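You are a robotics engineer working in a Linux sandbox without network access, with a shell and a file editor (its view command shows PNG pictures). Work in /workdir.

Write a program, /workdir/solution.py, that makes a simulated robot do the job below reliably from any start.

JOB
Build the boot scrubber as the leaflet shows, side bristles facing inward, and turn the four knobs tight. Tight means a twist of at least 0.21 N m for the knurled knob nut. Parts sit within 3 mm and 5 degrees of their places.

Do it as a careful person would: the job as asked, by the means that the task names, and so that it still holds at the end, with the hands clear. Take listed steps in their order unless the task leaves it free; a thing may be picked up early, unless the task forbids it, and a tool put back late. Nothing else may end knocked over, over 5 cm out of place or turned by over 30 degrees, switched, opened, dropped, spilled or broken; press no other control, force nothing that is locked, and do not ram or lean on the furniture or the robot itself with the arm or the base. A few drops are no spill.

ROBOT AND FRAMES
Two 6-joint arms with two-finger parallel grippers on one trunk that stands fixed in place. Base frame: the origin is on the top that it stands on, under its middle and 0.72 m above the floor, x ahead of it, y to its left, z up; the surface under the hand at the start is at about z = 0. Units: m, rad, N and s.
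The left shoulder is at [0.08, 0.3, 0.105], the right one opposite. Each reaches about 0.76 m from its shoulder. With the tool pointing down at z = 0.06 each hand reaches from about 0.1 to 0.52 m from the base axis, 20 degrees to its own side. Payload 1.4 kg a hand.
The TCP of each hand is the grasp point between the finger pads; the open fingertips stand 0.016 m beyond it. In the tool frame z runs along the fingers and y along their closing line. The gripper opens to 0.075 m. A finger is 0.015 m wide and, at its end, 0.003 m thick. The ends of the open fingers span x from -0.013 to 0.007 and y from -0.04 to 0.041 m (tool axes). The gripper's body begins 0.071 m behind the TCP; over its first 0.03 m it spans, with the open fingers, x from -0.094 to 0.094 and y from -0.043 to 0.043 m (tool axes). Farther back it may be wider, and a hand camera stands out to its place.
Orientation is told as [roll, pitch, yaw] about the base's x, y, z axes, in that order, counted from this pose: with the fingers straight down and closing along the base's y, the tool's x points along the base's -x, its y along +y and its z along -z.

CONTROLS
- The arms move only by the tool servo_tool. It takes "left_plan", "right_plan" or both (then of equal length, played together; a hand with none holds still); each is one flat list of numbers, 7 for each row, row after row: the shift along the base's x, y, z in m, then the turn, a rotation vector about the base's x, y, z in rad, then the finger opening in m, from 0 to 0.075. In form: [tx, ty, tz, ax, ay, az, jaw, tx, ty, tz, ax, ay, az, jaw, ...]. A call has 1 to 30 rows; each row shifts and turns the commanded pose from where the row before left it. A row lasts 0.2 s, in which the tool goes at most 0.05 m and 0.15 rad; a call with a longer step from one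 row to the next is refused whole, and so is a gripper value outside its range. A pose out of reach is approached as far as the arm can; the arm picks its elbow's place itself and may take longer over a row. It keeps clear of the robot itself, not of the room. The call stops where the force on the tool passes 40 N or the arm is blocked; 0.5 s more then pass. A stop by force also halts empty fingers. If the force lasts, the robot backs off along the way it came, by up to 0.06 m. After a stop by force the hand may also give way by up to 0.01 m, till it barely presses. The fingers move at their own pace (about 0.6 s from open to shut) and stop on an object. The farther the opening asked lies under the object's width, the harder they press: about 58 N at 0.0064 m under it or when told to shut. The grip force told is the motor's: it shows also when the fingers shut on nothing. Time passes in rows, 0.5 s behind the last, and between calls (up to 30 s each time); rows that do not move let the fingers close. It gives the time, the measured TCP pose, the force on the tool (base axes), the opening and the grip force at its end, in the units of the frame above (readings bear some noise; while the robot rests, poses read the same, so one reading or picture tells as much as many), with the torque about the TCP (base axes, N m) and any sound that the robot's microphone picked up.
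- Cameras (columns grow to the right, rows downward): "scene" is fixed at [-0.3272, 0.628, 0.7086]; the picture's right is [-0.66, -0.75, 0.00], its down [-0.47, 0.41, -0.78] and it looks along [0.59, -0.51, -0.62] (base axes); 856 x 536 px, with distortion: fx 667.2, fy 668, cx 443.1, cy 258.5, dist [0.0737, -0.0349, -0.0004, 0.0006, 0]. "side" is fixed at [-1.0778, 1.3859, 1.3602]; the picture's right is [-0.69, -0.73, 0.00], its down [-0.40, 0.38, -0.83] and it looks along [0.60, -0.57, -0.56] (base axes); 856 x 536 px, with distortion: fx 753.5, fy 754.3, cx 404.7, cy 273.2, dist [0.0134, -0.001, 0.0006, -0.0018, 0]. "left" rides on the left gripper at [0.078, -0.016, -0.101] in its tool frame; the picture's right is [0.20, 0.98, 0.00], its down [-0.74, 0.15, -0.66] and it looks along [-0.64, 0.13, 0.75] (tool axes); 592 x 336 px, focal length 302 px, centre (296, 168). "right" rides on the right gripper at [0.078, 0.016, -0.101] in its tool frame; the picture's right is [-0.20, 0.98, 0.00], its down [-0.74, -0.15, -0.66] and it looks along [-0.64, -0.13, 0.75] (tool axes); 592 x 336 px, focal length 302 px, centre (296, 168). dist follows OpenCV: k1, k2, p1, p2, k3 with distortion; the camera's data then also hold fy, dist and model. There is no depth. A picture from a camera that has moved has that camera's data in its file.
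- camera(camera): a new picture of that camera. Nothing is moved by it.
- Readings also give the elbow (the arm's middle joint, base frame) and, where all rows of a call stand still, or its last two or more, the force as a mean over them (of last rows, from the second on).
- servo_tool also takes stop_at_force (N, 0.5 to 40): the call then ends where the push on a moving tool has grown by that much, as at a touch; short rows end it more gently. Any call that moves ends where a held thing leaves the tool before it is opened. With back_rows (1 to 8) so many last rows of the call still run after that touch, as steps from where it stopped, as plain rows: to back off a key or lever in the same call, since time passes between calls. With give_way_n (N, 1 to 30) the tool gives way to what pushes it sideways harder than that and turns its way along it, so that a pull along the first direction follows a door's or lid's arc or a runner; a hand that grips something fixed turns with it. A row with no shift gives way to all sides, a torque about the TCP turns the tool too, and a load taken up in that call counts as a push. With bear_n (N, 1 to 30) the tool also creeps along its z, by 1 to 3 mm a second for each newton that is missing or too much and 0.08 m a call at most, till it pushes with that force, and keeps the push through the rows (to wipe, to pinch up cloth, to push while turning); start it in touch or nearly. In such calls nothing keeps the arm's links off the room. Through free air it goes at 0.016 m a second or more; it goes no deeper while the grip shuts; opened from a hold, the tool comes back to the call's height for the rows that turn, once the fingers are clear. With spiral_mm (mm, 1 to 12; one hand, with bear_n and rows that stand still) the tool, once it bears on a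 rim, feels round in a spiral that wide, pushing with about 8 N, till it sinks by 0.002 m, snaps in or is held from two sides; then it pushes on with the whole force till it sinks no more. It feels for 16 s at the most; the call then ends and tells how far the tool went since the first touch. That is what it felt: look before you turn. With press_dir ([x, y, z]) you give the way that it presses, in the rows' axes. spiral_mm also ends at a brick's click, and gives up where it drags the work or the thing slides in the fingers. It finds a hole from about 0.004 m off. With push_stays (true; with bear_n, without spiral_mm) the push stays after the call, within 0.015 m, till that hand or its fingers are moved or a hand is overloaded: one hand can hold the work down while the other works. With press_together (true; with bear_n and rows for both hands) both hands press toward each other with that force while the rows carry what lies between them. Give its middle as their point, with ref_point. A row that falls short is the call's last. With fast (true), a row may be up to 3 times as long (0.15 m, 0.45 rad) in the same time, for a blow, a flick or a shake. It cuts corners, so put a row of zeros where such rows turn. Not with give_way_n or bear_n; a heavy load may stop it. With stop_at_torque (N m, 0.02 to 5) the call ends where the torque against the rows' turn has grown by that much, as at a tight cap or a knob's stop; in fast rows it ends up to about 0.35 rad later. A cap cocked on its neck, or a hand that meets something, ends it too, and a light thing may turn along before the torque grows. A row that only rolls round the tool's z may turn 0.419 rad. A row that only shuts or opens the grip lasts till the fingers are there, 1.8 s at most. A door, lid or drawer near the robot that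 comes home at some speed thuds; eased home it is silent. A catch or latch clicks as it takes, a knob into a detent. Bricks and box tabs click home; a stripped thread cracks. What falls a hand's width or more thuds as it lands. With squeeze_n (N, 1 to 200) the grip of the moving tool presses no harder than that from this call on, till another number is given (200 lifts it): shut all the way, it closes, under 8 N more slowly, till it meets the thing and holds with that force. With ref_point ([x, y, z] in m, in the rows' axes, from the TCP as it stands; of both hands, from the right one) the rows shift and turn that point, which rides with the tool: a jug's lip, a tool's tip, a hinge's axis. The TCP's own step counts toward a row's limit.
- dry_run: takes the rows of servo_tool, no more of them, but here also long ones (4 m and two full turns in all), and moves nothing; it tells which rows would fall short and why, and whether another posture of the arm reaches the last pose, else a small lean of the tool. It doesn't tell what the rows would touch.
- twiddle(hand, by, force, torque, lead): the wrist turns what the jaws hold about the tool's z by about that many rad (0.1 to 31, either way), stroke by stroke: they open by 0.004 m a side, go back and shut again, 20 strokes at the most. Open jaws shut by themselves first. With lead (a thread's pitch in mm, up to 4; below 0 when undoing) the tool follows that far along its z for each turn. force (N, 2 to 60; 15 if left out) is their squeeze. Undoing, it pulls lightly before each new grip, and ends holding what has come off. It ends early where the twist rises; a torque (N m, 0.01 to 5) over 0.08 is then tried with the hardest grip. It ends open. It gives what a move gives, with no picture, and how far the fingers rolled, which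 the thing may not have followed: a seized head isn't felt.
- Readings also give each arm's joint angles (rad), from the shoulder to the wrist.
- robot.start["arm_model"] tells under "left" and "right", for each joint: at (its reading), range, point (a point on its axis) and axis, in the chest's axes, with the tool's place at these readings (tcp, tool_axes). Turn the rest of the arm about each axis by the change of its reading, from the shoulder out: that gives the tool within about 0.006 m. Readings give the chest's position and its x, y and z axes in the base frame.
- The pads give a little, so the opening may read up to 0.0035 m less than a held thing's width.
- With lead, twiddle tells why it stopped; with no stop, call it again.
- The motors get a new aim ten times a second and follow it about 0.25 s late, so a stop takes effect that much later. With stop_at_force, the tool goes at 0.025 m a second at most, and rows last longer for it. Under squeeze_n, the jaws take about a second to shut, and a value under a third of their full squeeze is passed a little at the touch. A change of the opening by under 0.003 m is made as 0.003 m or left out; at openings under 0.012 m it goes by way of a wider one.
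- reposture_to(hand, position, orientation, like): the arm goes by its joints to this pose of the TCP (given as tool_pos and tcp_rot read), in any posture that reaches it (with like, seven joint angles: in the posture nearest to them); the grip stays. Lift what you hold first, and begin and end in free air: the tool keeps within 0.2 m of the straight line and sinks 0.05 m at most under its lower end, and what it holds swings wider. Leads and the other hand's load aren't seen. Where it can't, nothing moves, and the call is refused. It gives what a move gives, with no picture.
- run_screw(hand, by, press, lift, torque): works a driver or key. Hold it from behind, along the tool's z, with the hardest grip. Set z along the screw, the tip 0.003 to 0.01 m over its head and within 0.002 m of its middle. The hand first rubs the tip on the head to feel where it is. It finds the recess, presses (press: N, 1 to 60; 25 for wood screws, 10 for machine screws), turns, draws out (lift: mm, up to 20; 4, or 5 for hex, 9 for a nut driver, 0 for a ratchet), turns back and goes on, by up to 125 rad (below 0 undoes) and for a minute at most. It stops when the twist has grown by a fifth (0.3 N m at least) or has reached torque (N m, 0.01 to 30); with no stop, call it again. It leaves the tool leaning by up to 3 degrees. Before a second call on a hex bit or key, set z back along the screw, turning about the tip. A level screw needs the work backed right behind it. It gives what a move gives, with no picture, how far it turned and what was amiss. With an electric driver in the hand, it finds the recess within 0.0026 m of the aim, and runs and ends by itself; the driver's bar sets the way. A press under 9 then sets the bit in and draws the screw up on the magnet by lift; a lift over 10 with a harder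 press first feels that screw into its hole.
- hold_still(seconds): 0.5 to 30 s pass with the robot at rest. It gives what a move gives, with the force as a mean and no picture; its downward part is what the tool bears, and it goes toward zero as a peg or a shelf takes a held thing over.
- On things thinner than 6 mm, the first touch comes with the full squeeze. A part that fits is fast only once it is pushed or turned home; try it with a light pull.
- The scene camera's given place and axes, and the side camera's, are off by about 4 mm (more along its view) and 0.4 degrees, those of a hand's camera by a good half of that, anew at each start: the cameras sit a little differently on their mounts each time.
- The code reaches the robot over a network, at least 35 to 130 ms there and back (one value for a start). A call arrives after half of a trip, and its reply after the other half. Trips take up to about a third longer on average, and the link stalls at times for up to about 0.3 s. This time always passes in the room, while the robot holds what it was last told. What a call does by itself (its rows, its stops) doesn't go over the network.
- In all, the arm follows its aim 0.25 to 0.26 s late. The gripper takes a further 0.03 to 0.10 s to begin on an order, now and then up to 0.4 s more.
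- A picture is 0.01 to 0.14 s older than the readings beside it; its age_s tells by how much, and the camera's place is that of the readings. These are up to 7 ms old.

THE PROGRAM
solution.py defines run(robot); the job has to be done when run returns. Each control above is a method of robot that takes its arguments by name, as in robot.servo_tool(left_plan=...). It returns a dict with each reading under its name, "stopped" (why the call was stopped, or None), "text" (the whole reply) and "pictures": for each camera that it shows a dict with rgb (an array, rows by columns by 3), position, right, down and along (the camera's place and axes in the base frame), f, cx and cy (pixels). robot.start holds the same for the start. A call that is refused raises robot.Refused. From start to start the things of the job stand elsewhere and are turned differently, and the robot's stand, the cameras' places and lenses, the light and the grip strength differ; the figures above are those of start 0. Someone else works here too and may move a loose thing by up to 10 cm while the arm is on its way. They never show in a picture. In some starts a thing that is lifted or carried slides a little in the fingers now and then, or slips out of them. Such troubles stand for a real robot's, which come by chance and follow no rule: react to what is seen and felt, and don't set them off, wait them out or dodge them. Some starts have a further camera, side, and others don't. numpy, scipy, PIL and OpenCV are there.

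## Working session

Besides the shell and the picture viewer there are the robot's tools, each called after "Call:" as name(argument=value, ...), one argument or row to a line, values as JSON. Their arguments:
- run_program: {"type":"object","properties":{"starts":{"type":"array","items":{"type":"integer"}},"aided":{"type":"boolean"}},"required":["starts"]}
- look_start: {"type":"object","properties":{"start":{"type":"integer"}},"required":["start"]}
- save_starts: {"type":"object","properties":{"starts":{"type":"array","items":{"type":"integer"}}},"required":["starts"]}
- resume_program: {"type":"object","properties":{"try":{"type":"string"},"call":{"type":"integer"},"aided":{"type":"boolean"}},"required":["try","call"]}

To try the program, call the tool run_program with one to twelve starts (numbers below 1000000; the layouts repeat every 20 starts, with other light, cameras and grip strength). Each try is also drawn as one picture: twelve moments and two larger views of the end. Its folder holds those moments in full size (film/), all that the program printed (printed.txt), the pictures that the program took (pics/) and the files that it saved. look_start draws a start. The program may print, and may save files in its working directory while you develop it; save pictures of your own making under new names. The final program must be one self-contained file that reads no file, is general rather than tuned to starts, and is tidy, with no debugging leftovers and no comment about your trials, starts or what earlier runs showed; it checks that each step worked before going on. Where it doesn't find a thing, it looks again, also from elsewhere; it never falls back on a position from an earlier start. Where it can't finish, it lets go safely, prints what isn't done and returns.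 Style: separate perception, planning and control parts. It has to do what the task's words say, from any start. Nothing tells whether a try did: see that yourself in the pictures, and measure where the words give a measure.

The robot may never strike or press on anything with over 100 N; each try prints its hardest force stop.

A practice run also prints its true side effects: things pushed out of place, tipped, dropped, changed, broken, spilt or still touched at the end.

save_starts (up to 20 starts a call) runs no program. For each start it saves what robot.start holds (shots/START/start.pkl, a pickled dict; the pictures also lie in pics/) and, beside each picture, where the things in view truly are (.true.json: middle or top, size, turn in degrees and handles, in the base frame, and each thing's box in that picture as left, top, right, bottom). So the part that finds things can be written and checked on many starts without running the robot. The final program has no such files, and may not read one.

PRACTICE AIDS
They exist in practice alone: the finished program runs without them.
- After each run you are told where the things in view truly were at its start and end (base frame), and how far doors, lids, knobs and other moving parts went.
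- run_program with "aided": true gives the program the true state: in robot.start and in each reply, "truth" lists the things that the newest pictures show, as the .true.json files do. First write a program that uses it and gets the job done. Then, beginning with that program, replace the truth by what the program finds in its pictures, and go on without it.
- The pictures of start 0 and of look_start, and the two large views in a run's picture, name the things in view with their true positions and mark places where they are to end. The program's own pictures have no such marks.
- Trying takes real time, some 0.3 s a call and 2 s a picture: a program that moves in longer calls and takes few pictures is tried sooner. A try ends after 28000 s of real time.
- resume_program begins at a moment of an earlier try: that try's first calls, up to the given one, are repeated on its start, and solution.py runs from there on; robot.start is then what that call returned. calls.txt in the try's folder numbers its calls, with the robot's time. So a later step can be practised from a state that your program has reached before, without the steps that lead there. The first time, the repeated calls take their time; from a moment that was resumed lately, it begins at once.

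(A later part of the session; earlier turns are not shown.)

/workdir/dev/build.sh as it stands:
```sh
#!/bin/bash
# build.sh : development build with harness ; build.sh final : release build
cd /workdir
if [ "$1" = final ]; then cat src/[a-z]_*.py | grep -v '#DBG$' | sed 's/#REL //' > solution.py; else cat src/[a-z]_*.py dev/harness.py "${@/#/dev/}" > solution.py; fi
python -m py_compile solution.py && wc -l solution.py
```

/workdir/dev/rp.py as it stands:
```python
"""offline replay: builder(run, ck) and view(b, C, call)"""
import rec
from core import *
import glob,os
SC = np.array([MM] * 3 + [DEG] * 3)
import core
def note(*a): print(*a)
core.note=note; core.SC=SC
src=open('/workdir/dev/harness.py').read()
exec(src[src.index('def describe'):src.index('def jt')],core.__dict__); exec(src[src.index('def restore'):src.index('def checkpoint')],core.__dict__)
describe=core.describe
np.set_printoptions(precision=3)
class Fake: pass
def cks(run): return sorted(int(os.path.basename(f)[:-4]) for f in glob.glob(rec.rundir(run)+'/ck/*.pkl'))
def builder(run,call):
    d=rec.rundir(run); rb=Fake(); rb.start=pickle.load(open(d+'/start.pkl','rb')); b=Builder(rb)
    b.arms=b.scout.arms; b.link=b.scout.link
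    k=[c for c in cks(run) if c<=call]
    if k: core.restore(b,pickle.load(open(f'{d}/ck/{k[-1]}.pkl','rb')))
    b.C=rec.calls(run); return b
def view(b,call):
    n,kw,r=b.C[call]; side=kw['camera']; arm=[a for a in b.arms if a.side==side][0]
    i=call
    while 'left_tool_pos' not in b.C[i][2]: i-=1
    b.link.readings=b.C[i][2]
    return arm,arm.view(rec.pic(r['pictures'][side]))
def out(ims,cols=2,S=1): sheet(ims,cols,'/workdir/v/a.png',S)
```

```bash
cd /workdir; ls; ls dev | head -100; ls dev/STOP 2>/dev/null; wc -l src/*.py; diff -r src src_020 | head -120
```

```text
__pycache__
dev
pics
runs
shots
solution.py
src
src_017
src_018
src_019
src_020
start0
v
G.pkl
base0.py
build.sh
cal.pkl
cal1.py
cal2.pkl
cal2.py
cal3.py
cal4.py
cal5.py
core.py
e1.py
e2.py
e3.py
e4.py
e40.py
e41.py
e42.py
e5.py
e6.py
ed.py
ed1.py
ed2.py
ed3.py
eng0.py
geo1.pkl
geo1.py
geo2.pkl
geo2.py
geo3.py
geo4.py
geo5.py
harness.py
kin0.py
lay.py
loads.py
mock.py
nt.sh
rec.py
rp.py
sv.py
t1.py
t10.py
t11.py
t12.py
t13.py
t14.py
t15.py
t16.py
t17.py
t18.py
t19.py
t2.py
t20.py
t21.py
t22.py
t3.py
t30.py
t31.py
t32.py
t33.py
t34.py
t35.py
t36.py
t37.py
t38.py
t4.py
t40.py
t41.py
t42.py
t43.py
t44.py
t45.py
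t46.py
t47.py
t48.py
t49.py
t5.py
t50.py
t51.py
t52.py
t53.py
t54.py
t55.py
t56.py
t6.py
t7.py
t8.py
t9.py
vw.py
x1.py
x2.py
x3.py
x4.py
x_common.py
   219 src/a_geometry.py
    79 src/b_shapes.py
   197 src/c_fit.py
   251 src/d_find.py
   139 src/d_kit.py
   165 src/e_kin.py
   247 src/f_plan.py
   198 src/g_transfer.py
   157 src/h_arm.py
   287 src/i_scout.py
   442 src/j_build.py
  2381 total
diff -r src/c_fit.py src_020/c_fit.py
152,156d151
<     @property
<     def quality(self):
<         """The support, but less if the edges across one axis are amiss, as when a long part has slid lengthwise."""
<         return min(self.support, 1.3 * self.weakest)
< 
diff -r src/d_find.py src_020/d_find.py
180c180,181
<     return Find(fit.pose, score, fit.quality * min(2 * unhidden, 1), colouring(shape, fit.pose, views) if shape.vivid else 1)
---
>     quality = min(fit.support, 1.3 * fit.weakest) * min(2 * unhidden, 1)
>     return Find(fit.pose, score, quality, colouring(shape, fit.pose, views) if shape.vivid else 1)
228c229
<         if best.quality > 0.7:
---
>         if best.support > 0.7:
diff -r src/i_scout.py src_020/i_scout.py
239c239
<         if fit.quality < max(needed, 0.75):
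---
>         if fit.support < max(needed, 0.75):
241c241
<             if other.quality > fit.quality + 0.1 and other.support > needed + 0.05:
---
>             if other.support > max(fit.support + 0.1, needed + 0.05):
249,250c249,250
<     def check_around(self, arm, target, point):
<         """Makes sure that the part that is to be taken at a point, and its neighbours, are still where they were."""
---
>     def check_around(self, arm, target):
>         """Makes sure that the part under the hand and its neighbours are still where they were."""
255,256c255
<             closely = part is target and view.frames(view.project(point), 25)
<             if (closely or near and not part.fitted and shown > 30) and not self.confirm(part, view, closely):
---
>             if (part is target or near and not part.fitted and shown > 30) and not self.confirm(part, view, part is target):
diff -r src/j_build.py src_020/j_build.py
24c24
<         self.scout.check_around(arm, part, stop.tool[:3, 3])
---
>         self.scout.check_around(arm, part)
26c26
<         self.scout.check_around(arm, part, (part.pose @ hold)[:3, 3])
---
>         self.scout.check_around(arm, part)
```

```bash
cd /workdir; sed -n 195,287p src/i_scout.py; sed -n 1,130p src/j_build.py
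```

```text
        return views

    def search(self, floors, least):
        """Looks for the missing parts wherever there is interest, lying at any of some heights, with the `least` merit."""
        scene, finds = self.scene, []
        distances = [np.linalg.norm(self.grid - arm.calibration.chain.foot, axis=1) for arm in self.arms]
        fixed = Terrain([*scene.fixtures, (LEAFLET, scene.leaflet)]).room(np.array([*map(frame, self.grid)]), np.zeros((1, 3))) <= 0
        self.interest[fixed | (np.min(distances, 0) > 0.6) | (np.min(distances, 0) < 0.07)] = 0
        for arm, distance in sorted(zip(self.arms, distances), key=lambda pair: pair[0] in self.parked):
            mine = (distance == np.min(distances, 0)) & (self.interest > 0.2)
            views = self.sweep(arm, mine) if self.interest[mine].sum() > 12 else []
            if views:
                area = np.array([self.grid[mine].min(0) - 0.07, self.grid[mine].max(0) + 0.07])[:, :2]
                chart = Chart(views, area)
                solid = [body for body in scene.bodies() if body[0] is not BASE] + [(BASE, scene.base)]
                for kind, count in scene.missing().items():
                    spotted = spot(kind, chart, solid, count, floors, least)
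                    solid += [(kind.shape, find.pose) for find in spotted[:count] if find.merit > SURE]
                    finds += [(find.merit * scene.credit(kind, find.pose), kind, find.pose) for find in spotted]
        for merit, kind, pose in sorted(finds, key=lambda find: -find[0]):
            wanted = kind in scene.missing() and merit > least and not overlaps(kind.shape, pose, scene.bodies())
            if wanted:
                scene.parts.append(Part(kind, settled(kind, pose)))
            note('find' if wanted else 'skip', round(merit, 2), describe(Part(kind, pose)))  #DBG

    def find_missing(self, rounds):
        """Searches till no part is missing, from the second round on all over the bench."""
        for attempt in range(rounds):
            if self.scene.missing():
                self.interest += 0.5 * (attempt > 0 or self.interest.max() < 0.5)
                self.search((0, BOARD_TOP, 0.026, 0.05)[:2 + 2 * (attempt > 0)], LIKELY if attempt < 2 else 0.6 * LIKELY)
        self.interest *= 0.3

    def lose(self, part):
        """Forgets a part that isn't where it was thought to be, and raises the interest around there."""
        self.scene.parts.remove(part)
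        self.interest += np.clip(2 - np.linalg.norm((self.grid - part.middle)[:, :2], axis=1) / (0.08 + part.kind.shape.box.max() / 2), 0, 1)

    def confirm(self, part, view, closely=True):
        """Tells whether a view shows a loose part, and fits it anew if it has shifted or is looked at `closely`."""
        kind, bodies, centre = part.kind, self.scene.bodies(part), frame(part.middle)
        strict = closely and not overlaps(kind.shape, part.pose, self.scene.phantoms)
        needed = 0.45 if not strict else 0.8 if kind.shape.vivid else 0.55
        fit, shifted = locate(kind, part.pose, spread_about(centre, part.pose, 1.3, (0.5, 0.5, 0.7)), [view], bodies, 1), False
        if fit.quality < max(needed, 0.75):
            other = locate(kind, part.pose, spread_about(centre, part.pose, (4, 4, 2.5), (3, 3, 4)), [view], bodies)
            if other.quality > fit.quality + 0.1 and other.support > needed + 0.05:
                fit, shifted = other, True
        note('confirm', kind.name, round(fit.support, 2), round(fit.weakest, 2), round(fit.amount), (carry(fit.pose, kind.shape.middle) - part.middle) / MM, rotation_vector(fit.pose[:3, :3] @ part.pose[:3, :3].T) / DEG)  #DBG
        shown = fit.support > needed and fit.weakest > 0.35 * strict
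        if shown and (closely or shifted):
            part.pose = fit.pose
        return shown

    def check_around(self, arm, target, point):
        """Makes sure that the part that is to be taken at a point, and its neighbours, are still where they were."""
        view, gone = arm.look(), []
        for part in list(self.scene.parts):
            shown = outline(view, part.kind.shape, part.pose, self.scene.bodies(part)).weights.sum()
            near = part.kind.shape.distance(carry(inverse(part.pose), target.middle[None]))[0] < 0.08
            closely = part is target and view.frames(view.project(point), 25)
            if (closely or near and not part.fitted and shown > 30) and not self.confirm(part, view, closely):
                self.lose(part)
                self.scene.phantoms.append(part.body)
                gone.append(part.kind.name)
        if gone:
            raise Setback(f"not where it was seen: {', '.join(gone)}")

    # ---- fitted parts

    def inspect(self, part):
        """Makes sure that a part lies on the seat that it was let go over, looking from further sides while in doubt."""
        scene, kind, views, fit = self.scene, part.kind, [], None
        place = inverse(scene.base) @ part.pose
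        for attempt in range(5):
            arm, view = self.view_of(carry(part.pose, kind.shape.points[::4]), part)
            correction = self.base_in(arm, view)
            if correction is None or attempt == 0 and slide(scene.base, correction @ scene.base) > 2.5 * MM:
                self.follow_base()
                views = views if gap(part.pose, scene.base @ place)[0] < 0.1 * MM else []
                part.pose = scene.base @ place
                continue
            view.pose = correction @ view.pose
            views.append(view)
            fit, part.fitted = check_seat(part, views, [*scene.bodies(part), (AMONG_RIBS, scene.base)])
            if part.fitted:
                return
        if fit is None or fit.support < 0.5:
            self.lose(part)
            raise Setback(f"the {kind.name} doesn't show on its seat")
        part.pose = fit.pose
        raise Setback(f"the {kind.name} isn't down on its seat")

# =============================================================================
# Control: taking, fitting and turning parts
# =============================================================================

class Fitter:
    """The moves by which a hand takes a part, and fits it or sets it down."""

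    GRIP = 50               # N
    CLEARANCE = 3.5 * MM    # under a part while it is lined up
    # Shifts to try (mm), along and across the camera's line of sight: to get a part on, and to free it where it catches.
    PECKS = [(0, 0), (0, 0), (1.2, 0), (-1.2, 0), (0, 1), (0, -1), (0, 0), (2.4, 0), (-2.4, 0), (3.6, 0), (-3.6, 0)]
    NUDGES = [(0, 0), (3, 0), (-3, 0), (0, 2.5), (0, -2.5), (5, 0), (-5, 0), (3, 3), (-3, -3), (3, -3), (-3, 3), (0, 0)]

    def __init__(self, scout):
        self.scout, self.scene = scout, scout.scene

    # ---- a part in the hand

    def pick(self, arm, part, grasp, stop):
        part.pose = stop.pose
        hold, planned = inverse(stop.pose) @ stop.tool, part.middle
        arm.jaw = min(grasp.width + 2 * TAKE_GAP, OPEN)
        arm.travel(arm.reach.hover(stop.tool, 0.04, 0.07), self.scene.terrain())
        self.scout.check_around(arm, part, stop.tool[:3, 3])
        arm.go(drawn_back(part.pose @ hold, 0.024))
        self.scout.check_around(arm, part, (part.pose @ hold)[:3, 3])
        tool = part.pose @ hold
        if np.linalg.norm(part.middle - planned) > 0.012 or arm.calibration.solve(tool)[1] < 0:
            part.pose = settled(part.kind, part.pose)
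            raise Setback(f"the {part.kind.name} has moved")
        arm.go(drawn_back(tool, 0.02), tool, step=0.012, touching=True)
        note('down', to_twist(inverse(tool) @ arm.pose) / SC)  #DBG
        if gap(arm.pose, tool)[0] > 5 * MM:
            raise Setback(f"the fingers didn't get round the {part.kind.name}")
        short = from_twist(to_twist(inverse(arm.pose) @ tool) * [1, 0, 1, 0, 1, 0])     # the pads put the rest right
        arm.grip(0, squeeze_n=self.GRIP)
        note('shut', arm.opening / MM, grasp.width / MM)  #DBG
        arm.load, arm.held, arm.origin = part, short @ inverse(grasp.pose), arm.pose
        if part.kind in (SOLE, BLUE_SIDE) and abs(carry(part.pose, part.kind.shape.corners)[:, 2] - BOARD_TOP).min() < 4 * MM:
            self.scene.vacate(part.middle[:2])
        arm.go(arm.reach.hover(tool, 0.04, 0.06), step=0.02)
        if not grasp.width - 7 * MM < arm.opening < grasp.width + 4 * MM:
            raise Setback(f"the {part.kind.name} isn't in the fingers as it should be")
        self.see_load(arm, arm.look(), 2.0)

    def see_load(self, arm, view, doubt=1.0):
        """Measures how the part lies in the fingers. `doubt` is about how many mm it may have shifted."""
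        part, tool = arm.load, arm.pose
        turns = np.array([0.3, 0.5, 0.3] if part.kind.phases else [0.6, 1.8, 0.6])

        def sought(shifts, turns, tries):
            prior = spread_about(np.eye(4), arm.held, shifts * np.array([1, 0.6, 1]), turns)
            return locate(part.kind, tool @ arm.held, prior, [view], self.scene.bodies(part), tries)

        fit = sought(doubt, doubt * turns, 1)
        if fit.support < (0.75 if doubt >= 1 else 0.5):
            slipped = sought(3.5, (1.5, 4, 1.5), 25 if fit.support < 0.5 else 8)
            fit = slipped if slipped.support > fit.support + 0.1 else fit
        note('  load', part.kind.name, doubt, round(fit.support, 2), round(fit.amount), to_twist(inverse(tool) @ fit.pose @ inverse(arm.held)) / SC)  #DBG
        if fit.support < 0.35:
            raise Setback(f"the {part.kind.name} doesn't show in the fingers")
        part.pose, arm.held = fit.pose, inverse(tool) @ fit.pose
        view.riders.append(part.body)

    def measure(self, arm, doubt=1.0):
        """The motion from where the held part seems to be to where it is, and that true pose."""
        view = arm.look()
        self.see_load(arm, view, doubt)
        correction = self.scout.base_in(arm, view, arm.load)
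        if correction is None:
            raise Setback("the base isn't where it was")
        return correction, correction @ arm.load.pose

    def release(self, arm):
        part = arm.load
        part.pose = arm.pose @ arm.held
        arm.grip(KNOB_OPENING if part.kind is NUT else arm.opening + 2 * RELEASE_GAP + 1.5 * MM)
        arm.load = None
        return part

    def set_down(self, arm, stop, measure=True):
        arm.travel(arm.reach.hover(stop.tool, 0.04, 0.06), self.scene.terrain(arm.load))
        if measure:
            self.see_load(arm, arm.look())
        tool = stop.pose @ inverse(arm.held)
        arm.settle(shift(z=0.008) @ tool, step=0.02)
        arm.go(shift(z=-1 * MM) @ tool, step=0.004, touching=True)
        early = (arm.pose - tool)[2, 3]
        if early > 1.5 * MM:
            tool = shift(z=early) @ tool
            arm.go(tool, touching=True)
        note('set down', round(early / MM, 1), arm.reading('wrist_force'))  #DBG
        part = self.release(arm)
        arm.go(drawn_back(tool, 0.02), arm.reach.hover(tool, 0.04, 0.06), step=0.02)
        if stop.topples or not self.scout.confirm(part, arm.look()):
            self.scout.lose(part)
        part.pose = settled(part.kind, part.pose)

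    def unload(self, arm):
        """Sets down what the hand holds, on the bare bench or else where it came from."""
        part = arm.load
        part.pose = arm.pose @ arm.held
        if arm.is_empty():
            arm.load = None
            self.scout.lose(part)
            return
        transfer = Transfer(part.kind, self.scene, self.scene.terrain(part))
        stop = transfer.nearest_stage(arm.reach, Grasp(inverse(arm.held), arm.opening))
        if np.isinf(stop.cost):
            stop = Stop(0, shift(z=2 * MM) @ arm.origin @ arm.held, arm.origin)
        self.set_down(arm, stop, measure=False)

    # ---- fitting

    def line_up(self, arm, target):
        """Brings the held part to a pose over the base, and gives the tool's pose for that."""
        kind = arm.load.kind
        tolerance = (0.6 if kind is NUT else 0.8 if kind is SPACER else 1.2) * MM
        for _ in range(3):
            correction, pose = self.measure(arm, 0.3)
            goal = inverse(correction) @ target @ inverse(arm.held)
            misses = carry(pose, kind.marks) - carry(target, kind.marks)
            note('  line', (misses / MM).round(1).tolist(), rotation_vector(pose[:3, :3] @ target[:3, :3].T) / DEG)  #DBG
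            if np.linalg.norm(misses[:, :2], axis=1).max() < tolerance and np.abs(misses[:, 2]).max() < 2.5 * MM:
                break
            arm.settle(goal, step=0.02)
        return goal

    def offsets(self, arm, shifts):
        sight = arm.pose[:3, :3] @ arm.reach.mount[:3, 3]
```

```bash
cd /workdir; bash dev/build.sh; cd dev; timeout 560 python mock.py 017_start9 74 > /tmp/mock.out 2>&1; tail -5 /tmp/mock.out | cut -c1-220; grep -c . /tmp/mock.log; grep -n "CRASH\|Traceback" /tmp/mock.log /tmp/mock.out | head
```

```text
2452 solution.py
Giving up: trying again doesn't help. Not done: 3 x knob to turn tight.
calls 1153 time 44.2014524936676
958
```

```bash
cd /workdir; cp -r src src_021; ls dev/STOP 2>/dev/null; grep -c "SETBACK" /tmp/mock.log; grep "SETBACK" /tmp/mock.log | cut -c1-150 | head -20
```

```text
0
```

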